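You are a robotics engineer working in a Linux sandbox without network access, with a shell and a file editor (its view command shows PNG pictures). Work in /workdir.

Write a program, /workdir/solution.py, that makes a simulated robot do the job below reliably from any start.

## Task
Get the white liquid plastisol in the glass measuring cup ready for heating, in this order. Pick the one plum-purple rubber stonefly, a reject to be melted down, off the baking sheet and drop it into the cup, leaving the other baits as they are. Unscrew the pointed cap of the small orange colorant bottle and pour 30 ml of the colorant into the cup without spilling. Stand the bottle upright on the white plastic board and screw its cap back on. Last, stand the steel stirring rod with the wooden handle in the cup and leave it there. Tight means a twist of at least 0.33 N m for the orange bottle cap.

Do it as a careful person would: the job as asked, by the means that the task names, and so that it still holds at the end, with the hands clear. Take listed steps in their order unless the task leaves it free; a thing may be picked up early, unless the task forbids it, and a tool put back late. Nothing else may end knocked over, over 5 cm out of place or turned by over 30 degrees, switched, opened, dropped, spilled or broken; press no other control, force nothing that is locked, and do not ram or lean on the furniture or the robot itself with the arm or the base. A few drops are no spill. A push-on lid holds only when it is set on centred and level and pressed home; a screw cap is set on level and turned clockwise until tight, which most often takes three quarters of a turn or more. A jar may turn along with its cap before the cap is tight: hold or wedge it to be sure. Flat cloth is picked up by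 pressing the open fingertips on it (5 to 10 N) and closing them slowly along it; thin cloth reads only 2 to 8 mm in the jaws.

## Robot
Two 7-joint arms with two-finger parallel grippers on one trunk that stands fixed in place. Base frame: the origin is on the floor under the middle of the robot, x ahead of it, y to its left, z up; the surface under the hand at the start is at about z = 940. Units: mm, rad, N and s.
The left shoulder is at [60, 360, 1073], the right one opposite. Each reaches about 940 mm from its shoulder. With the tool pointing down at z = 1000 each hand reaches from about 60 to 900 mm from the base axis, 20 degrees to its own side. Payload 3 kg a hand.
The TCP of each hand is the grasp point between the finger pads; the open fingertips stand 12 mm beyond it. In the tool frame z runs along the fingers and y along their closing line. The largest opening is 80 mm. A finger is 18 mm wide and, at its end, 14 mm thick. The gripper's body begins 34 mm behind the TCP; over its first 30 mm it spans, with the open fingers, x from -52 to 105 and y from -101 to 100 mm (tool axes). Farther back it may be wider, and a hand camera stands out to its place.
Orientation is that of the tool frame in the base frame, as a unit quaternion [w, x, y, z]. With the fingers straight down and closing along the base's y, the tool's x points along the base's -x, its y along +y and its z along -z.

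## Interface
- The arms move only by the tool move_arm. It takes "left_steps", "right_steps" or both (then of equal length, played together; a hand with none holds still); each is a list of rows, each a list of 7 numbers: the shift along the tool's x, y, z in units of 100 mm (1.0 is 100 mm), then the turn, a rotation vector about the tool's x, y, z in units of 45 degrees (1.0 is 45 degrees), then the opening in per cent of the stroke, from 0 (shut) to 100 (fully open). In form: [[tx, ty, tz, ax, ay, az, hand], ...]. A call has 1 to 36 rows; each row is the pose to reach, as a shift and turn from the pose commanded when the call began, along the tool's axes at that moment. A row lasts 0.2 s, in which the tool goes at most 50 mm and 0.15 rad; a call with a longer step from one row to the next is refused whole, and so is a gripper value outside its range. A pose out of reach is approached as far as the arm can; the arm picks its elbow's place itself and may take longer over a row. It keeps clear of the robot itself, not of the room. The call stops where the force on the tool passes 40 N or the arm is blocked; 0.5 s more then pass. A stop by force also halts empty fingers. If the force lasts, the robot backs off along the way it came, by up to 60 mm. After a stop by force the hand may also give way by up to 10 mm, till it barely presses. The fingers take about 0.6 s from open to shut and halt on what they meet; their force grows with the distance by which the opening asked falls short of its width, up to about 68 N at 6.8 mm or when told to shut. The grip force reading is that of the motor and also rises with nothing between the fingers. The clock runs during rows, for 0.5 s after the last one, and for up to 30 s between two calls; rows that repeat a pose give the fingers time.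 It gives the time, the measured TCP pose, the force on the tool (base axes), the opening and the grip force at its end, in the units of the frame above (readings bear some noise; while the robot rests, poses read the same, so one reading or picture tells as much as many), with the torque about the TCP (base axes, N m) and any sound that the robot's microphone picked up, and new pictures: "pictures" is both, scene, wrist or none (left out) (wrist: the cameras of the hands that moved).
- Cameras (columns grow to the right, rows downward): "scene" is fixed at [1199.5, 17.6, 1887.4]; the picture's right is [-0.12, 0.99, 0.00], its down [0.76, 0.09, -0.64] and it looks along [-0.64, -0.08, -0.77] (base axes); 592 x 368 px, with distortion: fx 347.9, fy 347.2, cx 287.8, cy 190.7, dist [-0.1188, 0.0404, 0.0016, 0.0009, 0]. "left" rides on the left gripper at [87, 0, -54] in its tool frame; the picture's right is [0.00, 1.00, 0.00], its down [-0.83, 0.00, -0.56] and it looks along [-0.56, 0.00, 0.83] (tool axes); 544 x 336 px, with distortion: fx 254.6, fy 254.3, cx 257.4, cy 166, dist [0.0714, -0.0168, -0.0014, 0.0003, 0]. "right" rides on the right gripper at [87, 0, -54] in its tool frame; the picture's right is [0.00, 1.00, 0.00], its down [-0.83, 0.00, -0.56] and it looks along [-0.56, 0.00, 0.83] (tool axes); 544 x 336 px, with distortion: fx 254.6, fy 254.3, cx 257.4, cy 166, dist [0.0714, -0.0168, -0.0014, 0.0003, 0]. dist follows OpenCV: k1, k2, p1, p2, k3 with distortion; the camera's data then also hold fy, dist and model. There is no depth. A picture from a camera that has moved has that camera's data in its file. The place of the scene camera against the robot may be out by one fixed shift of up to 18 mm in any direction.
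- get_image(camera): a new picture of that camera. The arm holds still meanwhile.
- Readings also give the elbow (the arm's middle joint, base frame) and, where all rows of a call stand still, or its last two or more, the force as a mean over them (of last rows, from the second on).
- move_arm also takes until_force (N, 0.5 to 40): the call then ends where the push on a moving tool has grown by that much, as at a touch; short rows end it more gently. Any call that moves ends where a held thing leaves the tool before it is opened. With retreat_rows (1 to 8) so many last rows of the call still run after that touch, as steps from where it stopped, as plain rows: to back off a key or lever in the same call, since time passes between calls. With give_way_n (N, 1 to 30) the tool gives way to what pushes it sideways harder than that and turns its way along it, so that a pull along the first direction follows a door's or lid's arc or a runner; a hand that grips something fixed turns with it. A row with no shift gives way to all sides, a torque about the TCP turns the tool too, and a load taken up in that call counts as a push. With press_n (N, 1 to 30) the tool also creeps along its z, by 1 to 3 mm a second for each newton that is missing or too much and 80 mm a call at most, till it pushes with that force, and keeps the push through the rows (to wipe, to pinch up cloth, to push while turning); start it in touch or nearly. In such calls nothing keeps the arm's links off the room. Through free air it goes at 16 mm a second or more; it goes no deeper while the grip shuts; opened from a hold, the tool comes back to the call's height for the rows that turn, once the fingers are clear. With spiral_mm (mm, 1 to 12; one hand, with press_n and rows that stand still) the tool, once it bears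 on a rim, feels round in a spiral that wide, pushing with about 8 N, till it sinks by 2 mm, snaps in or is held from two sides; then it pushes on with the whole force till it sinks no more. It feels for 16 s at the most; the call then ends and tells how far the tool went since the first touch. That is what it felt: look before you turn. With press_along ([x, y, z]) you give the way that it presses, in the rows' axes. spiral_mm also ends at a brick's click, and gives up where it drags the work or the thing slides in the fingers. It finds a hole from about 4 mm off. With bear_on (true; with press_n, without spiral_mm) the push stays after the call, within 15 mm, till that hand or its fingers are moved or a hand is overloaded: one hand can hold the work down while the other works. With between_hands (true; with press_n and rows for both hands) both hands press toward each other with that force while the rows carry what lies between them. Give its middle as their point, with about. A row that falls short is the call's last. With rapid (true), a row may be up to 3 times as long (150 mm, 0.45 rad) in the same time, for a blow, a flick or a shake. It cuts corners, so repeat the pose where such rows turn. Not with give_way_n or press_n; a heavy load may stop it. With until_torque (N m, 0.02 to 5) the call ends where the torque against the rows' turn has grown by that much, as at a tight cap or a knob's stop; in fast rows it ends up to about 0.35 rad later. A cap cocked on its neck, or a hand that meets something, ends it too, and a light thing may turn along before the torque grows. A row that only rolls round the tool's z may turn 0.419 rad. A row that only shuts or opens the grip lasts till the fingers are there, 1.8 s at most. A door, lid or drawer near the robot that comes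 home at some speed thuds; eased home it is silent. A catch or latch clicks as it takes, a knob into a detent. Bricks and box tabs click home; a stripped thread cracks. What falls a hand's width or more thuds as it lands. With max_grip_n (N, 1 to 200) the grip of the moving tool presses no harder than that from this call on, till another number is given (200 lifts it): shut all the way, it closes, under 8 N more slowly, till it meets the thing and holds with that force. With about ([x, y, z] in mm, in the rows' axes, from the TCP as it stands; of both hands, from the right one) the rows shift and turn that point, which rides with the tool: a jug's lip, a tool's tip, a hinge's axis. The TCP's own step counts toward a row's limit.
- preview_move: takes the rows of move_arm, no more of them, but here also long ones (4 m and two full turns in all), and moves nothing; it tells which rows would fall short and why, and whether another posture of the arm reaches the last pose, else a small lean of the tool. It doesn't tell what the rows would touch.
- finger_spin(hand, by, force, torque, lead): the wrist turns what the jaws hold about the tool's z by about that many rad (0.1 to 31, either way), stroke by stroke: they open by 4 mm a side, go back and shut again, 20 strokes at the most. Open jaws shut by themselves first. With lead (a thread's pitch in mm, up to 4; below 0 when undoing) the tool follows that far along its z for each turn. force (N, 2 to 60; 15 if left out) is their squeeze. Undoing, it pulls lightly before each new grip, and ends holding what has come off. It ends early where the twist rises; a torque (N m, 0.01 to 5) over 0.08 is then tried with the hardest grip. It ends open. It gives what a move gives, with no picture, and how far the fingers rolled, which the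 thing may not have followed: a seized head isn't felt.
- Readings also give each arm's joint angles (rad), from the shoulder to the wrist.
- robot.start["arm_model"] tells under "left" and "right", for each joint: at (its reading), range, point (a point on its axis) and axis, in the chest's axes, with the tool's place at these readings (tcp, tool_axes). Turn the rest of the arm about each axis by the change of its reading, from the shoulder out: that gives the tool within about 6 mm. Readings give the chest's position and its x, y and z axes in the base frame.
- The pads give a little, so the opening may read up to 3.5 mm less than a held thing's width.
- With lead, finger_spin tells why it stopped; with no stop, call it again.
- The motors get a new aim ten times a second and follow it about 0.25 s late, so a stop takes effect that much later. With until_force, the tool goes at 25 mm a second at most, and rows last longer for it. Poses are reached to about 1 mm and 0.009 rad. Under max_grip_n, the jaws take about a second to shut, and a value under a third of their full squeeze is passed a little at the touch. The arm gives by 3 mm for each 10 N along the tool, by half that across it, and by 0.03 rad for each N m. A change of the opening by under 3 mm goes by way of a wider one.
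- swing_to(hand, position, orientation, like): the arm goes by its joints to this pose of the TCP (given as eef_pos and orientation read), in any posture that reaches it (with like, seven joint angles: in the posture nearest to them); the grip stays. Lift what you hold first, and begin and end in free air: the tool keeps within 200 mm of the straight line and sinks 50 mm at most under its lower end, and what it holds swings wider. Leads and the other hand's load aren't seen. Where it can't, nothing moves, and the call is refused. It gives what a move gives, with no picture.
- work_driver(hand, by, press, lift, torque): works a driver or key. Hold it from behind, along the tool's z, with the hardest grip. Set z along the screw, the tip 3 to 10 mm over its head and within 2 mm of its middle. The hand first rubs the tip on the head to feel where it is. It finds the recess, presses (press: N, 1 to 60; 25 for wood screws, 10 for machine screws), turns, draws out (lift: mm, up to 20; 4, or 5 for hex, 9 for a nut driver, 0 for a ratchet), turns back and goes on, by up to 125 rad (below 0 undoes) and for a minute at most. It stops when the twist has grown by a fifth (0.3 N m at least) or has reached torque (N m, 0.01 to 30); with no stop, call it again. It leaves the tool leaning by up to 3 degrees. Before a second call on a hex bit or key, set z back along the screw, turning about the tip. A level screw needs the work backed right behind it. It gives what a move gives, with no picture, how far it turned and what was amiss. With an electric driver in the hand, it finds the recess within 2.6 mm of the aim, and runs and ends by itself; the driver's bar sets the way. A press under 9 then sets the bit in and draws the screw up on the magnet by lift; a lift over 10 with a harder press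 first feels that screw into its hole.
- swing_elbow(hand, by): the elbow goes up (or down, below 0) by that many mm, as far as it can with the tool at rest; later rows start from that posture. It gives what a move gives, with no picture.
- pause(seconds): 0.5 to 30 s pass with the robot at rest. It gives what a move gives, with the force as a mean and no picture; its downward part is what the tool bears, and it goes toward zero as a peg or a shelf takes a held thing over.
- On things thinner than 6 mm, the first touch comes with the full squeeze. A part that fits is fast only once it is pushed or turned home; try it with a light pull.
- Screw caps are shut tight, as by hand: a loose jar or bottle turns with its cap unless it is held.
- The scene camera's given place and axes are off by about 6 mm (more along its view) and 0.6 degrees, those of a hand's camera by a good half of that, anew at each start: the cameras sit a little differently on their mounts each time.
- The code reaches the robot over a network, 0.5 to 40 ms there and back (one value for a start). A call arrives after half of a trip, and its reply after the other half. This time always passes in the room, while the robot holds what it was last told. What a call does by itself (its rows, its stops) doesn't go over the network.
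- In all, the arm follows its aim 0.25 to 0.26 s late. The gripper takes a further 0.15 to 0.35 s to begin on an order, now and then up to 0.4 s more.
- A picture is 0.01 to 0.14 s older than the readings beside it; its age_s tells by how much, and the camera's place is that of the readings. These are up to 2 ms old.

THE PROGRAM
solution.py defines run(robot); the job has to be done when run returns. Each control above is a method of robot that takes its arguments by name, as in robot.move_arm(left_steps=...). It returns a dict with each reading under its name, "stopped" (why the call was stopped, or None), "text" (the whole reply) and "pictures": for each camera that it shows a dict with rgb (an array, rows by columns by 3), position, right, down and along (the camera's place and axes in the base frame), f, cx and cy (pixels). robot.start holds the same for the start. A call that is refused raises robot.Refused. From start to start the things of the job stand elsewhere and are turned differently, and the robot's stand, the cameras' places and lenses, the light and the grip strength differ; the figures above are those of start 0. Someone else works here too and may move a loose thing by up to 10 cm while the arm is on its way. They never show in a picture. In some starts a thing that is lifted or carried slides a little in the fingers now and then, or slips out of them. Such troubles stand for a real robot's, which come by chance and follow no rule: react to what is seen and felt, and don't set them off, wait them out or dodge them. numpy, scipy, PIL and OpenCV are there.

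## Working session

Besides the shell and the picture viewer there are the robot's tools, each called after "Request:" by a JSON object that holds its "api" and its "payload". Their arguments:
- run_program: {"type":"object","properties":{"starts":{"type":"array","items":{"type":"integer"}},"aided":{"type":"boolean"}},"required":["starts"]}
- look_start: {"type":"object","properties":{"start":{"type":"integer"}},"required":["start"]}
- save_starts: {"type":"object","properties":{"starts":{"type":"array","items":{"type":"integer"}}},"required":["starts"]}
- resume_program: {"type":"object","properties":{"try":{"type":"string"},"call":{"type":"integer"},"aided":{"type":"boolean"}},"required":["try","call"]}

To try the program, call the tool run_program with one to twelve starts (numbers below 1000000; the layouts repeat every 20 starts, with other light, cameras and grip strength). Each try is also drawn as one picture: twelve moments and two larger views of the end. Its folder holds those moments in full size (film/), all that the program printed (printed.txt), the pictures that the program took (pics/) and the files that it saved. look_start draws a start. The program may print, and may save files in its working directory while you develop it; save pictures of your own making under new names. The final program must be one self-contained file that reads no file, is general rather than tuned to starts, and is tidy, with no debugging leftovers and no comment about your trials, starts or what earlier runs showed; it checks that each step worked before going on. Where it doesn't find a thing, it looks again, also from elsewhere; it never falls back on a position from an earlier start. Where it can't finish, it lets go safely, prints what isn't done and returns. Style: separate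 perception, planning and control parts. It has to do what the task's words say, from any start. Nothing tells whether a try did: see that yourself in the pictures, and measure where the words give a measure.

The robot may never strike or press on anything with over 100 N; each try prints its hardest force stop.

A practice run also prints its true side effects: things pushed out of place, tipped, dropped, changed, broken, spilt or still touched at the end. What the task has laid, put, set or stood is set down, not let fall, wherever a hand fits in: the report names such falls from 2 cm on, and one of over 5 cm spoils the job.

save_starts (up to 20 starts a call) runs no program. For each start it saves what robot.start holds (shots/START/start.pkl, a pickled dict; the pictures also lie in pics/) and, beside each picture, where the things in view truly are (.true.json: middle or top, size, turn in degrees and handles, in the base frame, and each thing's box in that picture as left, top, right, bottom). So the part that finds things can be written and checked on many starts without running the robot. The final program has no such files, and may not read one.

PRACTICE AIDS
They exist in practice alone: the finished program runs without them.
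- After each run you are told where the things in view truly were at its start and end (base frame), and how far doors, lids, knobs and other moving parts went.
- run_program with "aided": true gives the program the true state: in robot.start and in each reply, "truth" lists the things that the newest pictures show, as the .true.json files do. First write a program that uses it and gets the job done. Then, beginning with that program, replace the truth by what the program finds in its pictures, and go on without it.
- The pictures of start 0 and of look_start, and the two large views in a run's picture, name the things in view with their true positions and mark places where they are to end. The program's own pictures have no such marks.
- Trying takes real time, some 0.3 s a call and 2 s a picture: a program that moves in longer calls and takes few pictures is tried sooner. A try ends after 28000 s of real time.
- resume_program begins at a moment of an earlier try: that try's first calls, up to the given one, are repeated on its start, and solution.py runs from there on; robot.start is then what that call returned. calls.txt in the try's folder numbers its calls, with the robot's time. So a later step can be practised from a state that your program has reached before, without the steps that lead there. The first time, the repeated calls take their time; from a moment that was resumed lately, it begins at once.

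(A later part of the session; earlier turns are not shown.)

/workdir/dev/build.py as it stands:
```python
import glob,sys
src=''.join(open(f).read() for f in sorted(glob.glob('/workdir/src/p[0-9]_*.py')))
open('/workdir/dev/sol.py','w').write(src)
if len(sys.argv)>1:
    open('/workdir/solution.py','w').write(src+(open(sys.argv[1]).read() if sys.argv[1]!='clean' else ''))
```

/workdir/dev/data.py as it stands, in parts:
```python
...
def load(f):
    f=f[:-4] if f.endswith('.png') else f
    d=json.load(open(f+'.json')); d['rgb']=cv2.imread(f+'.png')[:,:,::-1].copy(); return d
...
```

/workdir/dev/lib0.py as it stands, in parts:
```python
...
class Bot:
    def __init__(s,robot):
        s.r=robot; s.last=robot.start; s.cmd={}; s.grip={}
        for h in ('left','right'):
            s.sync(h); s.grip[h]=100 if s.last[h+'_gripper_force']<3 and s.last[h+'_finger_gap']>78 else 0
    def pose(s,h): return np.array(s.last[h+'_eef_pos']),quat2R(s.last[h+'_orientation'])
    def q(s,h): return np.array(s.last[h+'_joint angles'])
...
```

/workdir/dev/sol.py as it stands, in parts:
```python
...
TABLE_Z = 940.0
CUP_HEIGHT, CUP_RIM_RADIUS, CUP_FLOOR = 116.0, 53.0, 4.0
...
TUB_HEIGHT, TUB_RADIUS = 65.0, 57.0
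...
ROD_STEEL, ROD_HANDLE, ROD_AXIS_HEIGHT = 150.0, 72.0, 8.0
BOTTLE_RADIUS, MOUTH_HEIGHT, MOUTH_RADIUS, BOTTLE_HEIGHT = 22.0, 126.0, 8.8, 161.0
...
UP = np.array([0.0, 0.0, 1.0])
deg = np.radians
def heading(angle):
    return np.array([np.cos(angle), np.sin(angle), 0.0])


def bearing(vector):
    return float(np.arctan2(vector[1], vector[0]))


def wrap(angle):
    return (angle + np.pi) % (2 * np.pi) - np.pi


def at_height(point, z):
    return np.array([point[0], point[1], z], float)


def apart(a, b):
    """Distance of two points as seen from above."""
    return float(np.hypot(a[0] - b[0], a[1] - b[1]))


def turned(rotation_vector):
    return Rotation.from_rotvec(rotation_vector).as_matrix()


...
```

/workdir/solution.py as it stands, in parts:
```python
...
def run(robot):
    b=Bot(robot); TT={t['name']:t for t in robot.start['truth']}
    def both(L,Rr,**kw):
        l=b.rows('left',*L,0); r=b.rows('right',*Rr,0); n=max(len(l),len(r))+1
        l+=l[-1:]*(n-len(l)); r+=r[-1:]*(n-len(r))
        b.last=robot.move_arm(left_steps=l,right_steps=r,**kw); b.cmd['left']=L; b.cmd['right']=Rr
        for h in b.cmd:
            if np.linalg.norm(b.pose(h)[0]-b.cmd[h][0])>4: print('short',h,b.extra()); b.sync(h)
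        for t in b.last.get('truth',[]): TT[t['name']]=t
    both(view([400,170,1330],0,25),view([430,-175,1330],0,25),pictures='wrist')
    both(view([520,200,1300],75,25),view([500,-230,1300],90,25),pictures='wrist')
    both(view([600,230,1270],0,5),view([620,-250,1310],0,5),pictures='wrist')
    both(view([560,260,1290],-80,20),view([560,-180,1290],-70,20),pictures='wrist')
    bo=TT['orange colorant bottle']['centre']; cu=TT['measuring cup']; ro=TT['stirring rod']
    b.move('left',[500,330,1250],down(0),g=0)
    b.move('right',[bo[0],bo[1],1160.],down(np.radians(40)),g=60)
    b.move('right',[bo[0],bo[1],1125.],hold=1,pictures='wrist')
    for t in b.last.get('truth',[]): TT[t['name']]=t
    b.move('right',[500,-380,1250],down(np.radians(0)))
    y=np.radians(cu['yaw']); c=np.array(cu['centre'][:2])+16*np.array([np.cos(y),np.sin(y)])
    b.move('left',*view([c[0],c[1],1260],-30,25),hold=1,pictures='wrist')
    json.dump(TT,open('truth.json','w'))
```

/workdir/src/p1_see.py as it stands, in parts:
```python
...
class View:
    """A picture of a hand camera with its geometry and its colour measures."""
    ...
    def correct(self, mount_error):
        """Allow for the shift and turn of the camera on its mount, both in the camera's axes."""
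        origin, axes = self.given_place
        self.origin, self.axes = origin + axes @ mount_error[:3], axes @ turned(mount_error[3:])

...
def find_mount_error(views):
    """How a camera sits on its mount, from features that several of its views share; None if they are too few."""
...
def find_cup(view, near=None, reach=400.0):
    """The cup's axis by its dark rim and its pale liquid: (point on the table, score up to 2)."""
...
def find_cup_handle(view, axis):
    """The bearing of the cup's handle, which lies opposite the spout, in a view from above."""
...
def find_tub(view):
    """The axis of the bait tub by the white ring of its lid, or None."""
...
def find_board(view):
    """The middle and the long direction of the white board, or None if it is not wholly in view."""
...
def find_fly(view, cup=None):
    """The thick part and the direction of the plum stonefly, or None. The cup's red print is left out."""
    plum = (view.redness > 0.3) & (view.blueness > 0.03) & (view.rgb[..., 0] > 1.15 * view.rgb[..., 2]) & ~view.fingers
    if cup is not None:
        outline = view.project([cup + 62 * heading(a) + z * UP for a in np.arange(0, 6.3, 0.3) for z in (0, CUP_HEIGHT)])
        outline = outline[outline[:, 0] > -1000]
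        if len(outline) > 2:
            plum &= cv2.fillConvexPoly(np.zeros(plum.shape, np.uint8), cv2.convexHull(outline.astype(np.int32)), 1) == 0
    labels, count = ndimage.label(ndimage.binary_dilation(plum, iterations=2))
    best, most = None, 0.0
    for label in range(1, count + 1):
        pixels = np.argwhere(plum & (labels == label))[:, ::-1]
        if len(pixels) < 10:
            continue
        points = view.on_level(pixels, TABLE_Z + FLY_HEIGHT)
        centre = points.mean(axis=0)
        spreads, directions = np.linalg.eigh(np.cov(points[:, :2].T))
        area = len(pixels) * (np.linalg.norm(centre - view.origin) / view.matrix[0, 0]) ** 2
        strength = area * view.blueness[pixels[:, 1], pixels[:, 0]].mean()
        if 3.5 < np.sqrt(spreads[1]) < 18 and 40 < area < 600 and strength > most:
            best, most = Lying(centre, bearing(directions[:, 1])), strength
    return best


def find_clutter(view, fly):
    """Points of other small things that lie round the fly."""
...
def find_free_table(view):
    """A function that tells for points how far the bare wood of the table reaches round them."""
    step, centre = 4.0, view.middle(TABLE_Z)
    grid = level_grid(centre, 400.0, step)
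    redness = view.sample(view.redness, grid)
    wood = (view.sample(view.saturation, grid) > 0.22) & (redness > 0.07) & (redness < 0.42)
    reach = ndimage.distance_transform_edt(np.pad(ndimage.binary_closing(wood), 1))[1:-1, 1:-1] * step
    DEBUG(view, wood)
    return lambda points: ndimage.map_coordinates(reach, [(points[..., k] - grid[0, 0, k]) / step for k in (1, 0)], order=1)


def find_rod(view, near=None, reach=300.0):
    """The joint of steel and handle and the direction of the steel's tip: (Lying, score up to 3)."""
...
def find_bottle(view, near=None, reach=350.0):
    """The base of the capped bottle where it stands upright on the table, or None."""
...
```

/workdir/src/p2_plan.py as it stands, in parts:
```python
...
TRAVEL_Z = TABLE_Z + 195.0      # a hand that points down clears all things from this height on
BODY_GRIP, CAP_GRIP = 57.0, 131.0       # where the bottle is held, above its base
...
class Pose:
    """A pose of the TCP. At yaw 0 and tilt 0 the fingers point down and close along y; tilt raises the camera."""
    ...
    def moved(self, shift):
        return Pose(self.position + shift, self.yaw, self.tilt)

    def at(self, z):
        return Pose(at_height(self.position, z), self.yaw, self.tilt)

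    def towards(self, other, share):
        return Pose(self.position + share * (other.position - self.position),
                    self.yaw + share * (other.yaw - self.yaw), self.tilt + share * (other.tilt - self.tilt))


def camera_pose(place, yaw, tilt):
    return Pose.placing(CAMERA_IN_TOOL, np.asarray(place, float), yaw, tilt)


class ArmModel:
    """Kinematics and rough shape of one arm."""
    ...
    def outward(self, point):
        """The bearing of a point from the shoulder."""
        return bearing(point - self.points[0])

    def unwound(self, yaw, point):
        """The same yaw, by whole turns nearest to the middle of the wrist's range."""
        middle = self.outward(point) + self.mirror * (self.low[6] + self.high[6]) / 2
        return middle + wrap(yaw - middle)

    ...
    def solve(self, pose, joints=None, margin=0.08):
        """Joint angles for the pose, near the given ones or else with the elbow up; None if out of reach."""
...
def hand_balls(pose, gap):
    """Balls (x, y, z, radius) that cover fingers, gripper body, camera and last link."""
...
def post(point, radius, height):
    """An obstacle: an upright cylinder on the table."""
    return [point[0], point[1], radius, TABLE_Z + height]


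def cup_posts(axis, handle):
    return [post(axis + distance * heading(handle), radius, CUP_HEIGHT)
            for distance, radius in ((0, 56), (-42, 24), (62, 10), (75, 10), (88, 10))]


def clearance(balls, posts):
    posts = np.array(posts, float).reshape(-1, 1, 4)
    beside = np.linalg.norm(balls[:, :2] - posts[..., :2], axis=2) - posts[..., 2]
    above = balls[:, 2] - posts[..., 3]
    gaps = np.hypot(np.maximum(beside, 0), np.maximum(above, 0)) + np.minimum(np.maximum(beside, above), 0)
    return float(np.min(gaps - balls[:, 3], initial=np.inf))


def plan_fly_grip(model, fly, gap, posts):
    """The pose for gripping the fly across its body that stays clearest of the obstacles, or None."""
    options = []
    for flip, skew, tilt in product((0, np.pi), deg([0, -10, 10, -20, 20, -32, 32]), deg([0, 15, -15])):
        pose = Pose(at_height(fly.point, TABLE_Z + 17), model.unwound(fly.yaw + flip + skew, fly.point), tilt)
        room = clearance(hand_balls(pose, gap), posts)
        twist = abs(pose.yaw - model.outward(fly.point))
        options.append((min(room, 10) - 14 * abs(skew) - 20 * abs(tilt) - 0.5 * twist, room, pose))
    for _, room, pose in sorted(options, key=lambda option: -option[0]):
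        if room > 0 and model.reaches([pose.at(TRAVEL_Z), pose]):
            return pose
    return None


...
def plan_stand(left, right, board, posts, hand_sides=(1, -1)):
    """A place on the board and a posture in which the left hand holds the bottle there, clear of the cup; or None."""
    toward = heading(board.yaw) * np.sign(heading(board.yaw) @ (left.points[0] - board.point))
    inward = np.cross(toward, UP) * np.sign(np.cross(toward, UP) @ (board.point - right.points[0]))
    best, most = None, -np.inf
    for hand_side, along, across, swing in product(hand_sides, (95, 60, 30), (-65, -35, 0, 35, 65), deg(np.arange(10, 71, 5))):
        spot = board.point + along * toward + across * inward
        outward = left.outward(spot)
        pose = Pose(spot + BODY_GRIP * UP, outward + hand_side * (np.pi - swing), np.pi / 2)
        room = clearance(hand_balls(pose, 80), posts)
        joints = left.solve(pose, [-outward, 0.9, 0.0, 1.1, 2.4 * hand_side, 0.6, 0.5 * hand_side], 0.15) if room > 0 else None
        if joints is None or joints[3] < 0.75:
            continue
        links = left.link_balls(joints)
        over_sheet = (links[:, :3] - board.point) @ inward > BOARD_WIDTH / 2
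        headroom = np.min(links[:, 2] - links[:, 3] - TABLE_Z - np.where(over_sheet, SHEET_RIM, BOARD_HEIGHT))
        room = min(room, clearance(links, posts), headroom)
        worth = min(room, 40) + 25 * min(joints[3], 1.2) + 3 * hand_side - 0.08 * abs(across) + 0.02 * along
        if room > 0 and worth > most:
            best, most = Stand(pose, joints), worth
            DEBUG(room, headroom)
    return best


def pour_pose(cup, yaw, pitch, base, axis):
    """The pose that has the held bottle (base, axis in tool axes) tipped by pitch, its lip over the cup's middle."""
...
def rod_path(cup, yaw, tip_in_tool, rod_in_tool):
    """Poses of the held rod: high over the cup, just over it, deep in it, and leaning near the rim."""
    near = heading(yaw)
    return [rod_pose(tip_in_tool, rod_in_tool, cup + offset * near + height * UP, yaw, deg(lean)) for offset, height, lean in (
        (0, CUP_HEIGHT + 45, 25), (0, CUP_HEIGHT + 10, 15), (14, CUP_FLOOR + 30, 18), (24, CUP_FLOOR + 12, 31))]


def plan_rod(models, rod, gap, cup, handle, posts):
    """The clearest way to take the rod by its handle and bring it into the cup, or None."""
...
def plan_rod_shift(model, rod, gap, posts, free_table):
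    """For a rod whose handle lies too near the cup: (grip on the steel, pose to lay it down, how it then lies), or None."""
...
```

View /tmp/m.png

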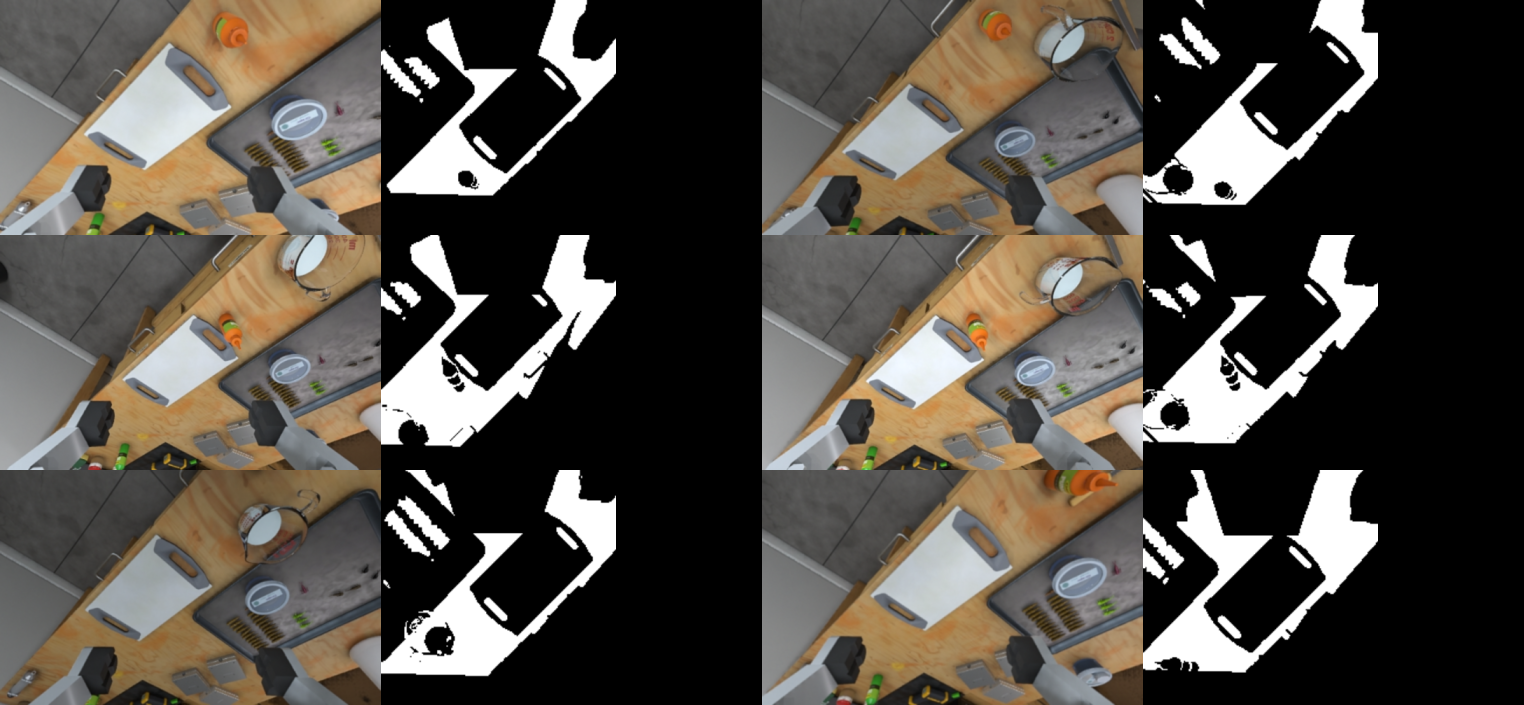

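```bash
cd /workdir; python3 - <<'E'
s=open('src/p1_see.py').read()
s=s.replace("    DEBUG(view, wood)\n","")
open('src/p1_see.py','w').write(s)
s=open('src/p2_plan.py').read()
s=s.replace("            DEBUG(room, headroom)\n","")
open('src/p2_plan.py','w').write(s)
E
cat > src/p3_hand.py <<'E'
# ========================================= Control ==========================================

ROW_TIME = 0.2


class Setback(Exception):
    """Something did not go as planned."""


class Rig:
    """The robot and its newest readings."""

    def __init__(self, robot):
        self.robot, self.reading = robot, dict(robot.start)

    def call(self, control, **arguments):
        try:
            reply = getattr(self.robot, control)(**arguments)
        except self.robot.Refused as refusal:
            raise Setback(f"{control} was refused: {refusal}") from refusal
        self.reading.update(reply)
        return reply


class Hand:
    """One arm with its gripper and its camera."""

    def __init__(self, rig, side):
        self.rig, self.side = rig, side
        self.model = ArmModel(rig.reading, side)
        self.mount_error, self.opening, self.near_yaw = np.zeros(6), self.gap, 0.0

    def read(self, name):
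        return np.array(self.rig.reading[f"{self.side}_{name}"], float)

    @property
    def gap(self):
        return float(self.read("finger_gap"))

    @property
    def position(self):
        return self.read("eef_pos")

    @property
    def axes(self):
        return Rotation.from_quat(np.roll(self.read("orientation"), -1)).as_matrix()

    @property
    def pose(self):
        axes = self.axes
        yaw = self.near_yaw + wrap(bearing(axes[:, 1]) - np.pi / 2 - self.near_yaw)
        return Pose(self.position, yaw, float(np.arctan2(axes[2, 0], -axes[2, 2])))

    def play(self, path, **options):
        """Play the poses, one a row. Returns why the robot stopped on the way, or None."""
        while path:
            position, axes, rows = self.position, self.axes, []
            for pose in path[:36]:
                turn = Rotation.from_matrix(axes.T @ pose.axes).as_rotvec()
                if np.linalg.norm(turn) > 2.0:
                    break
                rows.append(np.r_[(pose.position - position) @ axes / 100, turn / deg(45), self.opening / 0.8].tolist())
            reply = self.rig.call("move_arm", **{f"{self.side}_steps": rows}, **options)
            self.near_yaw, path = path[len(rows) // 2].yaw, path[len(rows):]
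            if reply["stopped"]:
                return reply["stopped"]
        return None

    def line(self, poses, speed, turn_speed):
        path = [self.pose]
        for pose in poses:
            last = path[-1]
            time = max(np.linalg.norm(pose.position - last.position) / speed,
                       np.hypot(pose.yaw - last.yaw, pose.tilt - last.tilt) / turn_speed)
            count = int(time / ROW_TIME) + 1
            path += [last.towards(pose, (row + 1) / count) for row in range(count)]
        return path[1:] + path[-1:]

    def move(self, *poses, speed=210.0, turn_speed=0.6):
        """Go through the poses on straight lines."""
        stop = self.play(self.line(poses, speed, turn_speed))
        miss = np.linalg.norm(self.position - poses[-1].position)
        if stop or miss > 8:
            raise Setback(f"the {self.side} hand ended {miss:.0f} mm short ({stop or 'out of reach'})")

    def feel(self, *poses, force=4.0, speed=20.0, turn_speed=0.2):
        """Go slowly through the poses till the hand touches something; returns whether it did."""
        stop = self.play(self.line(poses, speed, turn_speed), until_force=force)
        if stop and "force" not in stop:
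            raise Setback(f"the {self.side} hand was stopped ({stop})")
        return bool(stop)

    def grip(self, opening, force=200.0):
        """Bring the fingers to the opening (0 shuts them on what is there); returns their gap."""
        self.opening = opening
        self.rig.call("move_arm", **{f"{self.side}_steps": [[0.0] * 6 + [opening / 0.8]]}, max_grip_n=force)
        return self.gap

    def spin(self, by, force, torque):
        """Turn a cap along its thread; returns the robot's account of it."""
        reply = self.rig.call("finger_spin", hand=self.side, by=by, force=force, torque=torque, lead=np.copysign(3.0, by))
        self.near_yaw = self.model.outward(self.position) + self.model.mirror * self.read("joint angles")[6]
        return reply["text"]

    def look(self):
        return View(self.rig.call("get_image", camera=self.side)["pictures"][self.side], self.gap, self.mount_error)

    def rise(self, z=TRAVEL_Z):
        if self.position[2] < z - 5:
            self.move(self.pose.at(z), speed=150.0)

    def look_from(self, place, yaw, tilt):
        self.rise()
        self.move(camera_pose(place, yaw, tilt))
        return self.look()

    def park(self):
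        self.rise(TRAVEL_Z + 60)
        self.move(Pose(np.array([450.0, self.model.mirror * 380.0, TABLE_Z + 330]), 0.0))

    def weigh(self, seconds):
        """The weight that the hand bears, as a mean over that time."""
        pauses = int(np.ceil(seconds / 30))
        return -np.mean([self.rig.call("pause", seconds=seconds / pauses)[f"{self.side}_mean force"][2] for _ in range(pauses)])


E
cat > src/p4_job.py <<'E'
# Where each camera looks from to search the work top: its place, and the hand's yaw and tilt in degrees.
VIEWPOINTS = {
    "left": [((400, 170, 1330), 0, 25), ((520, 200, 1300), 75, 25), ((600, 230, 1270), 0, 5), ((560, 260, 1290), -80, 20)],
    "right": [((430, -175, 1330), 0, 25), ((500, -230, 1300), 90, 25), ((620, -250, 1310), 0, 5), ((560, -180, 1290), -70, 20)],
}
FLY_OPENING, ROD_OPENING, CAP_OPENING = 26.0, 34.0, 48.0
HANDOVER_Z = TABLE_Z + 195.0
CAP_TORQUE = 0.5


def persist(step, tries=4):
    """Run the step, again after a setback."""
    for attempt in range(tries):
        try:
            return step()
        except Setback as setback:
            if attempt == tries - 1:
                raise
            print(f"Trying again: {setback}.")


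class Job:
    """The steps of the job and what is known of the things."""

    def __init__(self, robot):
        self.rig = Rig(robot)
        self.left, self.right = Hand(self.rig, "left"), Hand(self.rig, "right")
        self.cup = self.cup_handle = self.board = self.tub = self.bottle = self.stand = None
        self.survey_views = {}

    def other(self, hand):
        return self.right if hand is self.left else self.left

    def obstacles(self):
        posts = cup_posts(self.cup, self.cup_handle)
        for point, radius, height in ((self.tub, TUB_RADIUS, TUB_HEIGHT), (self.bottle, BOTTLE_RADIUS, BOTTLE_HEIGHT)):
            if point is not None:
                posts.append(post(point, radius, point[2] - TABLE_Z + height))
        return posts

    # ---- Looking ----

    def search(self, name, find, hands, first=0):
        """What find makes of a view, from one viewpoint after the other till it finds the thing."""
        for hand in hands:
            if len(hands) > 1:
                self.other(hand).park()
            points = VIEWPOINTS[hand.side]
            for place, yaw, tilt in points[first:] + points[:first]:
                found = find(hand.look_from(place, deg(yaw), deg(tilt)))
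                if found is not None:
                    return found
        raise Setback(f"{name} is not to be seen")

    def recall(self, name, find, side, order):
        """What find makes of the survey's views, or else of new ones."""
        for index in order:
            found = find(self.survey_views[side][index])
            if found is not None:
                return found
        return self.search(name, find, (self.left, self.right))

    def survey(self):
        """Calibrate both hand cameras and find the things that the arms must keep clear of."""
        for hand in (self.right, self.left):
            self.other(hand).park()
            hand.opening = 0.0
            views = [hand.look_from(place, deg(yaw), deg(tilt)) for place, yaw, tilt in VIEWPOINTS[hand.side]]
            error = find_mount_error(views)
            hand.mount_error = np.zeros(6) if error is None else error
            for view in views:
                view.correct(hand.mount_error)
            self.survey_views[hand.side] = views
        self.tub = find_tub(self.survey_views["left"][2])
        self.board = self.recall("the board", find_board, "right", (2, 0, 1, 3))
        self.bottle = self.recall("the bottle", find_bottle, "right", (0, 1, 3))
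        self.cup = max((find_cup(view) for side in VIEWPOINTS for view in self.survey_views[side][:2]), key=lambda found: found[1])[0]
        self.measure_cup(self.left)

    def measure_cup(self, hand):
        """Find the cup's axis and handle from straight above."""
        for _ in range(4):
            view = hand.look_from(at_height(self.cup, TABLE_Z + 320), hand.model.outward(self.cup) + deg(15) * hand.model.mirror, deg(25))
            axis, quality = find_cup(view, self.cup, 160.0)
            NOTE("cup", axis, quality)
            if quality < 0.9:
                axis = self.search("the cup", clear_cup, (hand,))
            centred, self.cup = quality > 0.9 and apart(axis, self.cup) < 35, axis
            if centred:
                self.cup_handle = find_cup_handle(view, axis)
                return
        raise Setback("the cup is not to be seen from above")

    def cup_is_there(self, view):
        """Whether the view shows the cup where it was last measured."""
        axis, quality = find_cup(view, self.cup, 130.0)
        NOTE("cup there", axis, quality)
        return apart(axis, self.cup) < 10

    # ---- Taking flat things off the table ----

    def pinch(self, hand, grip, force):
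        """Feel down to the surface under the grip and shut the fingers just above it; returns their gap."""
        hand.move(grip.moved(14 * UP), speed=90.0)
        if hand.feel(grip.moved(-4 * UP), force=3.0):
            if hand.position[2] > grip.position[2] + 8:
                raise Setback("the fingers came down on something")
            hand.move(hand.pose.moved(1.2 * UP))
        return hand.grip(0.0, force)

    # ---- The stonefly ----

    def drop_fly(self):
        self.fly = self.recall("the plum stonefly", lambda view: find_fly(view, self.cup), "left", (2, 1, 0, 3))
        persist(self.carry_fly, 6)

    def carry_fly(self):
        hand = self.left
        fly, self.fly = self.fly, None
        hand.rise()
        hand.grip(FLY_OPENING)
        if fly is None:
            fly = self.search("the plum stonefly", lambda view: find_fly(view, self.cup), (hand,), first=2)
        grip = self.hover_over_fly(hand, fly)
        gap = self.pinch(hand, grip, 20.0)
        hand.rise()
        view = hand.look()
        NOTE("fly gap", gap, hand.gap)
        if hand.gap < 1.5:
            raise Setback("the stonefly is not in the fingers")
        self.measure_cup(hand)
        over = Pose(at_height(self.cup, TABLE_Z + CUP_HEIGHT + 40), hand.pose.yaw)
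        hand.move(over)
        self.cup_is_there(hand.look())
        if hand.gap < 1.5:
            raise Setback("the stonefly has slipped out of the fingers")
        if hand.feel(over.at(TABLE_Z + CUP_HEIGHT - 22), speed=25.0):
            raise Setback("the hand met the cup")
        hand.grip(FLY_OPENING)
        self.measure_cup(hand)

    def hover_over_fly(self, hand, fly):
        """Bring the open fingers close over the fly, following it if it lies otherwise; returns the grip."""
        clutter = []
        for _ in range(5):
            grip = plan_fly_grip(hand.model, fly, FLY_OPENING, self.obstacles() + clutter)
            if grip is None:
                raise Setback("there is no room to grip the stonefly")
            hover = grip.moved(45 * UP)
            if apart(hand.position, hover.position) > 15 or abs(hand.pose.yaw - hover.yaw) > 0.3:
                hand.rise()
                hand.move(hover.at(TRAVEL_Z))
            hand.move(hover, speed=150.0)
            view = hand.look()
            seen = find_fly(view, self.cup)
            NOTE("fly", fly, seen)
            if seen is None:
                raise Setback("the stonefly is no longer where it was")
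            settled = apart(seen.point, fly.point) < 2.5 and abs(np.sin(seen.yaw - fly.yaw)) < 0.2
            fly, clutter = seen, [post(point, 1.0, 12.0) for point in find_clutter(view, seen)]
            if settled and clearance(hand_balls(grip, FLY_OPENING), self.obstacles() + clutter) > 0:
                return grip.moved(at_height(seen.point - grip.position, 0))
        raise Setback("the stonefly cannot be made out steadily")

    # ---- The bottle ----

    def open_bottle(self):
        self.left.park()
        view = self.right.look_from(self.board.point + [-60, 20, 330], deg(45), deg(20))
        self.board = find_board(view) or self.board
        self.stand = plan_stand(self.left.model, self.right.model, self.board, cup_posts(self.cup, self.cup_handle))
        NOTE("stand", self.board, self.stand)
        if self.stand is None:
            raise Setback("the cup leaves the arm no room to stand the bottle on the board")
        persist(self.hand_bottle_over)
        persist(self.unscrew, 3)

    def hand_bottle_over(self):
        """The right hand lifts the bottle by its cap, and the left hand takes its body."""
        left, right, hold = self.left, self.right, self.stand.pose.at(HANDOVER_Z)
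        crossed = right.model.unwound(hold.yaw - np.pi / 2, hold.position)
        self.take_bottle_by_cap(right)
        offer = Pose(hold.position + (CAP_GRIP - BODY_GRIP) * UP, crossed)
        right.move(right.pose.at(offer.position[2]), speed=120.0)
        right.move(offer, speed=160.0)
        right.look()
        self.bottle = None
        left.opening = 80.0
        ready = Pose(hold.point([30, 0, -130]), hold.yaw, hold.tilt)
        level_yaw = left.model.outward(ready.position) + self.stand.hand_side * deg(95)
        left.move(Pose(ready.position + [-60, 120, 90], level_yaw, deg(30)), Pose(ready.position + [-30, 50, 40], level_yaw, deg(90)), ready)
        left.move(Pose(hold.point([0, 0, -70]), hold.yaw, hold.tilt), speed=120.0)
        left.look()
        left.move(hold, speed=70.0)
        gap = left.grip(0.0)
        NOTE("body gap", gap, left.read("joint angles"))
        if abs(gap - 2 * BOTTLE_RADIUS + 1.5) > 3:
            raise Setback("the left hand has not got the bottle")
        left.look()

    def take_bottle_by_cap(self, hand):
        hand.rise()
        hand.opening = CAP_OPENING
        found = []
        for yaw in deg([190, 10, 190, 10, 100]):
            hover = Pose(self.bottle + (BOTTLE_HEIGHT + 26) * UP, yaw)
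            hand.move(hover.at(max(hand.position[2], TRAVEL_Z)), hover)
            base = find_bottle(hand.look(), self.bottle, 130.0)
            NOTE("bottle", base)
            if base is None:
                base, found = self.search("the bottle", find_bottle, (hand,)), []
            elif apart(base, self.bottle) > 25:
                found = []
            else:
                found.append(base)
            self.bottle = base
            if len(found) > 1 and apart(found[-1], found[-2]) < 9:
                break
        else:
            raise Setback("the bottle cannot be made out steadily")
        self.bottle = np.mean(found[-2:], axis=0)
        grip = Pose(self.bottle + CAP_GRIP * UP, hand.pose.yaw)
        hand.move(grip.moved(40 * UP), speed=80.0)
        if hand.feel(grip, speed=25.0):
            raise Setback("the fingers came down on the bottle")
        gap = hand.grip(0.0)
        NOTE("cap gap", gap)
        if abs(gap - 23) > 2.5:
            hand.grip(CAP_OPENING)
            raise Setback("the fingers have not got the bottle's cap")
        hand.look()

    def unscrew(self):
        left, right = self.left, self.right
        right.grip(CAP_OPENING - 10)
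        right.move(Pose(right.position, right.model.unwound(left.pose.yaw, right.position)))
        account = right.spin(-12.0, 40.0, 1.0)
        NOTE("unscrew", account.split("\n")[-3:], right.position - left.position)
        if "come off" not in account:
            raise Setback("the cap has not come off")
        right.opening = 0.0
        right.look()
        right.move(right.pose.moved(35 * UP), speed=60.0)
        left.look()
        right.move(Pose(self.board.point + [-90, -130, 290], deg(20)))
        right.look()

    def pour(self):
        hand = self.left
        base, axis = np.array([-BODY_GRIP, 0, 0]), np.array([1.0, 0, 0])
        yaw = hand.model.outward(self.cup) + self.stand.hand_side * deg(100)

        def tipped(pitch):
            return pour_pose(self.cup, yaw, deg(pitch), base, axis)

        hand.move(hand.pose.moved(20 * UP), tipped(20).moved(40 * UP), tipped(45), tipped(60), speed=150.0)
        self.cup_is_there(hand.look())
        hand.move(tipped(75), speed=80.0, turn_speed=0.3)
        POUR(self, hand, tipped)
        hand.look()
        hand.move(tipped(60), tipped(45), tipped(20).moved(40 * UP), self.stand.pose.at(HANDOVER_Z), speed=150.0)

    def stand_bottle(self):
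        hand, pose = self.left, self.stand.pose
        hand.look()
        hand.move(pose.moved(22 * UP), speed=90.0)
        touched = hand.feel(pose.moved(-15 * UP), speed=15.0)
        NOTE("stood", touched, hand.position - pose.position, hand.read("joint angles"))
        if not touched:
            raise Setback("the bottle has not met the board")
        hand.grip(2 * BOTTLE_RADIUS + 10)
        self.rig.call("pause", seconds=1.0)
        hand.grip(0.0)
        hand.look()

    def close_bottle(self):
        left, right = self.left, self.right
        self.bottle = at_height(left.position, self.board.point[2])
        over = Pose(self.bottle + (BOTTLE_HEIGHT + 20) * UP, right.model.unwound(left.pose.yaw + deg(10), self.bottle))
        right.move(over.moved(40 * UP), over)
        right.look()
        right.move(over.at(self.bottle[2] + CAP_GRIP + 18), speed=60.0)
        touched = right.feel(over.at(self.bottle[2] + CAP_GRIP - 3), speed=12.0)
        NOTE("cap set", touched, right.position - self.bottle)
        account = right.spin(14.0, 25.0, CAP_TORQUE)
        NOTE("screw", account.split("\n")[-3:], right.position - self.bottle)
        right.opening = right.gap
        left.look()
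        right.grip(CAP_OPENING)
        right.park()
        left.grip(80.0)
        back = Pose(left.pose.point([0, 0, -12]), left.pose.yaw, left.pose.tilt)
        left.move(back, back.at(TRAVEL_Z + 50), speed=100.0)
        level_yaw = left.model.outward(back.position) + self.stand.hand_side * deg(95)
        left.move(Pose(back.point([0, 0, -150]) + 200 * UP, level_yaw, deg(80)))
        left.park()

    # ---- The rod ----

    def stand_rod(self):
        persist(self.carry_rod, 5)

    def carry_rod(self):
        rod = self.search("the rod", clear_rod, (self.left,))
        plan = plan_rod([self.left.model, self.right.model], rod, ROD_OPENING, self.cup, self.cup_handle, self.obstacles())
        NOTE("rod", rod, plan)
        if plan is None:
            rod = self.shift_rod(rod)
            plan = plan_rod([self.left.model, self.right.model], rod, ROD_OPENING, self.cup, self.cup_handle, self.obstacles())
            NOTE("rod", rod, plan)
        if plan is None:
            raise Setback("there is no room to grip the rod's handle")
        hand = self.left if plan.side == "left" else self.right
        self.other(hand).park()
        rod, grip = self.hover_over_rod(hand, rod, plan.grip)
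        gap = self.pinch(hand, grip, 200.0)
        NOTE("rod gap", gap)
        if not 12 < gap < 22:
            hand.grip(ROD_OPENING)
            raise Setback("the fingers have not got the rod's handle")
        tip = (at_height(rod.point + ROD_STEEL * heading(rod.yaw), TABLE_Z + 4) - hand.position) @ hand.axes
        butt = (at_height(rod.point - ROD_HANDLE * heading(rod.yaw), TABLE_Z + ROD_AXIS_HEIGHT) - hand.position) @ hand.axes
        hand.look()
        hand.rise(TRAVEL_Z + 60)
        hand.look()
        high, above, inside, leaning = rod_path(self.cup, plan.yaw, tip, (butt - tip) / np.linalg.norm(butt - tip))
        hand.move(Pose(at_height(high.position, TRAVEL_Z + 110), plan.yaw), high)
        hand.move(above, speed=100.0)
        self.cup_is_there(hand.look())
        hand.move(inside, speed=80.0)
        hand.feel(leaning, leaning.moved(-25 * UP), force=2.0)
        NOTE("rod down", hand.position - leaning.position)
        hand.look()
        hand.grip(ROD_OPENING)
        self.rig.call("pause", seconds=1.0)
        hand.move(Pose(hand.pose.point([0, 0, -70]), hand.pose.yaw, hand.pose.tilt), speed=90.0)
        hand.look()
        hand.rise(TRAVEL_Z + 130)
        hand.look_from(at_height(self.cup, TABLE_Z + 400), hand.model.outward(self.cup), deg(25))
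        hand.park()

    def hover_over_rod(self, hand, rod, grip):
        """Bring the open fingers close over the grip and look again; returns the rod and the grip as they now are."""
        hand.rise()
        hand.opening = ROD_OPENING
        hand.move(grip.at(TRAVEL_Z))
        hand.move(grip.moved(60 * UP), speed=150.0)
        seen, quality = find_rod(hand.look(), rod.point, 30.0)
        NOTE("rod close", seen, quality)
        turn = wrap(seen.yaw - rod.yaw)
        if quality < 1.5 or apart(seen.point, rod.point) > 14 or abs(turn) > 0.12:
            raise Setback("the rod is no longer where it was")
        offset = turned(turn * UP) @ (grip.position - rod.point)
        return seen, Pose(seen.point + offset, grip.yaw + turn, grip.tilt)

    def shift_rod(self, rod):
        """Take the rod by its steel and lay it where its handle can be gripped."""
        hand = self.left
        view = hand.look_from(at_height(0.8 * self.cup + 0.2 * self.board.point, TABLE_Z + 400), deg(-30), deg(25))
        plan = plan_rod_shift(hand.model, rod, FLY_OPENING, self.obstacles(), find_free_table(view))
        NOTE("shift", plan)
        if plan is None:
            raise Setback("there is no free place to lay the rod")
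        grip, place, laid = plan
        _, grip = self.hover_over_rod(hand, rod, grip)
        gap = self.pinch(hand, grip, 200.0)
        NOTE("steel gap", gap)
        if gap < 3:
            raise Setback("the fingers have not got the rod")
        height = hand.position[2]
        hand.rise()
        hand.move(place.at(TRAVEL_Z), place.at(height + 25), speed=160.0)
        hand.look()
        hand.feel(place.at(height - 4), force=2.5)
        hand.grip(ROD_OPENING)
        hand.rise()
        return laid


def clear_cup(view):
    axis, quality = find_cup(view)
    return axis if quality > 0.9 else None


def clear_rod(view):
    rod, quality = find_rod(view)
    NOTE("rod?", rod, quality)
    return rod if quality > 1.9 else None


def run(robot):
    job = Job(robot)
    steps = [("finding the things", job.survey),
             ("dropping the stonefly into the cup", job.drop_fly),
             ("unscrewing the cap", job.open_bottle),
             ("pouring the colorant", job.pour),
             ("standing the bottle on the board", job.stand_bottle),
             ("screwing the cap on", job.close_bottle),
             ("standing the rod in the cup", job.stand_rod)]
    for index, (name, step) in enumerate(steps):
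        try:
            step()
        except Setback as setback:
            print(f"Not done: {'; '.join(name for name, _ in steps[index:])}. Reason: {setback}.")
            return
    print("Done.")
E
cat > dev/foot.py <<'E'

# ---------------- dev footer ----------------
import time as _time, pickle as _pickle, json as _json, sys as _sys, traceback as _tb
np.set_printoptions(precision=2,suppress=True,linewidth=200)
_LOG=open('log.txt','w'); _S={'n':0,'t0':_time.time(),'clock':0}
_print=print
def _w(*a): _print('[%d %.0fs %.0f]'%(_S['n'],_S['clock'],_time.time()-_S['t0']),*a,file=_LOG,flush=True)
def print(*a): _w('PRINT',*a); _print(*a)
def NOTE(*a): _w(*[round(x,2) if isinstance(x,float) else x for x in a])
def DEBUG(*a):
    if not hasattr(a[0],'rgb'): _w('   dbg',*a)
_SHORT={'plum stonefly':'fly','orange colorant bottle':'bottle','orange bottle cap':'cap','stirring rod':'rod','measuring cup':'cup'}
_call=Rig.call
def _logged(self,control,**k):
    r=_call(self,control,**k); _S['n']+=1; _S['clock']=r.get('clock',_S['clock'])
    extra=[l for l in r['text'].split('\n') if l and not l.startswith(('left_','right_','chest','clock','left joints','right joints'))]
    if extra and control!='get_image': _w('  !',control,[e[:150] for e in extra])
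    if control=='get_image':
        side=k['camera']; out=[]
        for t in r.get('truth',[]):
            if t['name'] in _SHORT:
                c=np.array(t['centre']); s='%s %s y%d t%d'%(_SHORT[t['name']],c.astype(int),t['yaw'],t['tilt'])
                for h in ('left','right'):
                    p=np.array(self.reading[h+'_eef_pos']); R=Rotation.from_quat(np.roll(self.reading[h+'_orientation'],-1)).as_matrix()
                    if np.linalg.norm(c-p)<110 and t['name']!='measuring cup': s+=' %s%s'%(h[0],((c-p)@R).round(1))
                out.append(s)
        _w('  pic',side,'gap',self.reading[side+'_finger_gap'],' | '.join(out))
    return r
Rig.call=_logged
def POUR(job,hand,tipped): pass
def _state(job):
    d={k:v for k,v in job.__dict__.items() if k not in('rig','left','right')}
    return _pickle.dumps((_plain(d),{h.side:(h.mount_error,h.opening,h.near_yaw) for h in (job.left,job.right)},{k:v for k,v in job.rig.reading.items() if k not in('pictures','truth')},_S['n']))
def _plain(x):
    if isinstance(x,dict): return {k:_plain(v) for k,v in x.items() if k!='survey_views'}
    if hasattr(x,'__dataclass_fields__'): return ('__dc',type(x).__name__,_plain(x.__dict__))
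    return x
def _unplain(x):
    if isinstance(x,dict): return {k:_unplain(v) for k,v in x.items()}
    if isinstance(x,tuple) and len(x)==3 and isinstance(x[0],str) and x[0]=='__dc': return globals()[x[1]](**_unplain(x[2]))
    return x
_NAMES=['survey','drop_fly','open_bottle','pour','stand_bottle','close_bottle','stand_rod']
_RESUME=None; _ONLY=None
exec(open('/workdir/dev/conf.py').read())
def _wrap(name):
    f=getattr(Job,name)
    def g(self):
        if _RESUME and _NAMES.index(name)<_NAMES.index(_RESUME[1]): return
        if _ONLY and name not in _ONLY: return
        _w('=== step',name); open('state_%s.pkl'%name,'wb').write(_state(self))
        try: f(self)
        except Setback: raise
        except Exception: _w(_tb.format_exc()); raise
    setattr(Job,name,g)
for _n in _NAMES: _wrap(_n)
if _RESUME:
    _init=Job.__init__
    def _resumed(self,robot):
        d,hands,reading,n=_pickle.load(open('/workdir/runs/%s/state_%s.pkl'%_RESUME,'rb'))
        class R:
            start={**reading,**robot.start}; Refused=robot.Refused
            def __getattr__(s,k): return getattr(robot,k)
        _init(self,R()); self.__dict__.update(_unplain(d)); _S['n']=n
        for h in (self.left,self.right): h.mount_error,h.opening,h.near_yaw=hands[h.side]
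    Job.__init__=_resumed
E
echo "" > dev/conf.py; python3 dev/build.py dev/foot.py; python3 -c "import ast;ast.parse(open('solution.py').read())"
```

```text
(no output)
```

Request:
{"api": "run_program", "payload": {"starts": [0], "aided": true}}

```text
start 0: the program ran to its end; ended at 76 s after 47 calls; force stops 0; side effects: none; picture: runs/012_start0/film.png
truly, at the start (base frame, mm): plum stonefly middle [739.0, 183.0, 947.0], turned 37.0 degrees; measuring cup middle [469.0, -47.0, 998.0], turned -126.0 degrees; orange colorant bottle middle [546.0, 64.0, 1003.0], turned 126.0 degrees; white board top [778.0, -297.0, 950.0], turned -45.0 degrees; stirring rod middle [374.0, 105.0, 948.0], turned 45.0 degrees; orange bottle cap middle [546.0, 64.0, 1080.0], turned 126.0 degrees; black stonefly middle [675.0, 321.0, 947.0], turned 10.0 degrees; tub lid middle [738.0, 55.0, 999.0], turned -45.0 degrees; black stonefly middle [695.0, 357.0, 947.0], turned 5.0 degrees; brown stonefly middle [737.0, 324.0, 947.0], turned 125.0 degrees; brown stonefly middle [761.0, 288.0, 947.0], turned 105.0 degrees
truly, at the end (base frame, mm): measuring cup middle [469.0, -47.0, 998.0], turned -126.0 degrees; orange colorant bottle middle [546.0, 64.0, 1003.0], turned 126.0 degrees; white board top [778.0, -297.0, 950.0], turned -45.0 degrees; stirring rod middle [374.0, 105.0, 948.0], turned 45.0 degrees; orange bottle cap middle [546.0, 64.0, 1080.0], turned 126.0 degrees; tub lid middle [738.0, 55.0, 999.0], turned -45.0 degrees; plastisol puck middle [738.0, 55.0, 967.0], turned -45.0 degrees; bait tub middle [738.0, 55.0, 974.0], turned -45.0 degrees; hook drawer middle [553.0, -7.0, 835.0], slid to 0.0 (shut 0.0, open 300.0); amber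 grub middle [807.0, 46.0, 949.0]; plastic board middle [778.0, -297.0, 945.0], turned -45.0 degrees; olive grub middle [832.0, 60.0, 949.0], turned -43.0 degrees; olive grub middle [846.0, 73.0, 949.0], turned -43.0 degrees; baking sheet middle [788.0, 160.0, 952.0], turned -43.0 degrees; olive grub middle [874.0, -4.0, 949.0], turned -43.0 degrees
truly, parts that move: hook drawer slides from 0 (shut) to 300 (open) mm: 0 at the start, 0 to 0 on the way, 0 at the end
Not done: unscrewing the cap; pouring the colorant; standing the bottle on the board; screwing the cap on; standing the rod in the cup. Reason: the left hand ended 19 mm short (out of reach).
```

```bash
cd /workdir; cat runs/012_start0/log.txt | cut -c1-260
```

```text
[0 0s 0] === step survey
[3 3s 5]   pic right gap 0.3 fly [739 183 947] y37 t0 | cup [469 -47 998] y-126 t0 | bottle [ 546   64 1003] y126 t0 | rod [374 105 948] y45 t0 | cap [ 546   64 1080] y126 t0
[5 7s 11]   pic right gap 0.3 fly [739 183 947] y37 t0 | cup [469 -47 998] y-126 t0 | bottle [ 546   64 1003] y126 t0 | rod [374 105 948] y45 t0 | cap [ 546   64 1080] y126 t0
[7 10s 17]   pic right gap 0.3 fly [739 183 947] y37 t0 | cup [469 -47 998] y-126 t0 | bottle [ 546   64 1003] y126 t0 | rod [374 105 948] y45 t0 | cap [ 546   64 1080] y126 t0
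[9 14s 22]   pic right gap 0.3 fly [739 183 947] y37 t0 | cup [469 -47 998] y-126 t0 | bottle [ 546   64 1003] y126 t0 | rod [374 105 948] y45 t0 | cap [ 546   64 1080] y126 t0
[9 14s 22]    dbg 237 50
[12 19s 29]   pic left gap 0.0 fly [739 183 947] y37 t0 | cup [469 -47 998] y-126 t0 | bottle [ 546   64 1003] y126 t0 | rod [374 105 948] y45 t0 | cap [ 546   64 1080] y126 t0
[14 22s 33]   pic left gap 0.0 fly [739 183 947] y37 t0 | cup [469 -47 998] y-126 t0 | bottle [ 546   64 1003] y126 t0 | rod [374 105 948] y45 t0 | cap [ 546   64 1080] y126 t0
[16 26s 37]   pic left gap 0.0 fly [739 183 947] y37 t0 | cup [469 -47 998] y-126 t0 | bottle [ 546   64 1003] y126 t0 | rod [374 105 948] y45 t0 | cap [ 546   64 1080] y126 t0
[18 29s 41]   pic left gap 0.0 fly [739 183 947] y37 t0 | cup [469 -47 998] y-126 t0 | bottle [ 546   64 1003] y126 t0 | rod [374 105 948] y45 t0 | cap [ 546   64 1080] y126 t0
[18 29s 43]    dbg 218 75
[18 29s 44]    dbg q 0.93 0.81
[20 35s 51]   pic left gap 0.0 fly [739 183 947] y37 t0 | cup [469 -47 998] y-126 t0 | bottle [ 546   64 1003] y126 t0 | rod [374 105 948] y45 t0 | cap [ 546   64 1080] y126 t0
[20 35s 51] cup [457.51 -64.96 940.  ] 1.78
[20 35s 51] === step drop_fly
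[24 42s 61]   pic left gap 26.1 fly [751 239 947] y29 t0 l[ 46.5 -32.2  55.4] | cup [469 -47 998] y-126 t0 | bottle [ 546   64 1003] y126 t0 | rod [374 105 948] y45 t0
[24 42s 61] fly Lying(point=array([742.92, 184.11, 948.  ]), yaw=-2.5101819613054) Lying(point=array([756.55, 240.62, 948.  ]), yaw=-2.6480945184843545)
[29 52s 75]   pic left gap 26.1 fly [751 239 947] y29 t0 l[ 7.   1.6 55.9] | cup [469 -47 998] y-126 t0 | bottle [ 546   64 1003] y126 t0 | rod [374 105 948] y45 t0
[29 52s 76] fly Lying(point=array([756.55, 240.62, 948.  ]), yaw=-2.6480945184843545) Lying(point=array([752.05, 239.44, 948.  ]), yaw=-2.5992690438957897)
[31 53s 79]   pic left gap 26.1 fly [751 239 947] y29 t0 l[ 1.1 -0.4 55. ] | cup [469 -47 998] y-126 t0 | bottle [ 546   64 1003] y126 t0 | rod [374 105 948] y45 t0
[31 53s 79] fly Lying(point=array([752.05, 239.44, 948.  ]), yaw=-2.5992690438957897) Lying(point=array([751.86, 239.29, 948.  ]), yaw=-2.6087673757233096)
[33 56s 85]   ! move_arm ["stopped in row 6 (left hand): the force on the tool changed by as much as was asked; the commanded pose now lies on the row's line, as far along as th"]
[37 62s 98]   pic left gap 6.2 fly [ 750  240 1127] y31 t19 l[ 1.1 -0.1  8.3] | cup [469 -47 998] y-126 t0 | bottle [ 546   64 1003] y126 t0 | rod [374 105 948] y45 t0
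[37 62s 98] fly gap 6.2 6.2
[39 65s 105]   pic left gap 6.2 fly [ 502  -91 1167] y-32 t32 l[1.2 0.4 7.9] | cup [469 -47 998] y-126 t0 | bottle [ 546   64 1003] y126 t0 | rod [374 105 948] y45 t0 | cap [ 546   64 1080] y126 t0
[39 65s 105] cup [457.51 -64.96 940.  ] 1.78
[41 67s 111]   pic left gap 6.2 fly [ 457  -66 1089] y-32 t20 l[ 1.  -0.4  7.5] | cup [469 -47 998] y-126 t0 | bottle [ 546   64 1003] y126 t0 | rod [374 105 948] y45 t0 | cap [ 546   64 1080] y126 t0
[41 67s 111] cup there [455.01 -63.46 940.  ] 1.12
[46 75s 129]   pic left gap 26.2 fly [454 -64 950] y-32 t0 | cup [469 -47 998] y-126 t0 | bottle [ 546   64 1003] y126 t0 | rod [374 105 948] y45 t0 | cap [ 546   64 1080] y126 t0
[46 75s 129] cup [457.51 -64.96 940.  ] 1.78
[46 75s 129] === step open_bottle
[47 76s 131]   ! move_arm ['left hand out of reach, approached as far as the arm can: row 1 (row 1: the arm is stretched; short by 20.0 mm and 0.0 rad)']
[47 76s 131] PRINT Not done: unscrewing the cap; pouring the colorant; standing the bottle on the board; screwing the cap on; standing the rod in the cup. Reason: the left hand ended 19 mm short (out of reach).
```

```bash
cd /workdir; python3 - <<'E'
s=open('src/p3_hand.py').read()
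s=s.replace('''    def move(self, *poses, speed=210.0, turn_speed=0.6):
        """Go through the poses on straight lines."""''','''    def move(self, *poses, speed=210.0, turn_speed=0.6, slack=8.0):
        """Go through the poses on straight lines, ending within slack of the last."""''')
s=s.replace("if stop or miss > 8:","if stop or miss > slack:")
s=s.replace("self.move(self.pose.at(z), speed=150.0)","self.move(self.pose.at(z), speed=150.0, slack=8.0 + z - TRAVEL_Z)")
s=s.replace('''        self.move(camera_pose(place, yaw, tilt))
        return self.look()
''','''        self.move(camera_pose(place, yaw, tilt), slack=60.0)
        return self.look()

    def look_down(self, place):
        return self.look_from(place, *plan_look_down(self.model, place, self.pose.yaw))
''')
s=s.replace("self.rise(TRAVEL_Z + 60)","self.rise()").replace("TABLE_Z + 330]), 0.0))","TABLE_Z + 330]), 0.0), slack=60.0)")
open('src/p3_hand.py','w').write(s)
s=open('src/p2_plan.py').read()
s=s.replace('''def plan_fly_grip(''','''def plan_look_down(model, place, yaw):
    """Yaw and tilt, near the given yaw, with which the camera looks down from the place and the arm is not stretched."""
    def cost(way):
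        joints = model.solve(camera_pose(place, *way))
        return np.inf if joints is None else abs(way[0] - yaw) - 6 * min(joints[3], 1.1) - 4 * way[1]

    yaws = model.outward(place) + model.mirror * deg(np.arange(-150, 91, 30))
    return min(product(yaws, deg([25, 10])), key=cost)


def plan_fly_grip(''')
open('src/p2_plan.py','w').write(s)
s=open('src/p4_job.py').read()
s=s.replace("hand.look_from(at_height(self.cup, TABLE_Z + 320), hand.model.outward(self.cup) + deg(15) * hand.model.mirror, deg(25))","hand.look_down(at_height(self.cup, TABLE_Z + 320))")
s=s.replace("self.right.look_from(self.board.point + [-60, 20, 330], deg(45), deg(20))","self.right.look_from(self.board.point + [-60, 20, 320], deg(60), deg(15))")
s=s.replace("hand.look_from(at_height(self.cup, TABLE_Z + 400), hand.model.outward(self.cup), deg(25))","hand.look_down(at_height(self.cup, TABLE_Z + 400))")
s=s.replace("hand.look_from(at_height(0.8 * self.cup + 0.2 * self.board.point, TABLE_Z + 400), deg(-30), deg(25))","hand.look_down(at_height(0.8 * self.cup + 0.2 * self.board.point, TABLE_Z + 380))")
open('src/p4_job.py','w').write(s)
E
echo "_RESUME=('012_start0','open_bottle')" > dev/conf.py; python3 dev/build.py dev/foot.py
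```

```text
(no output)
```

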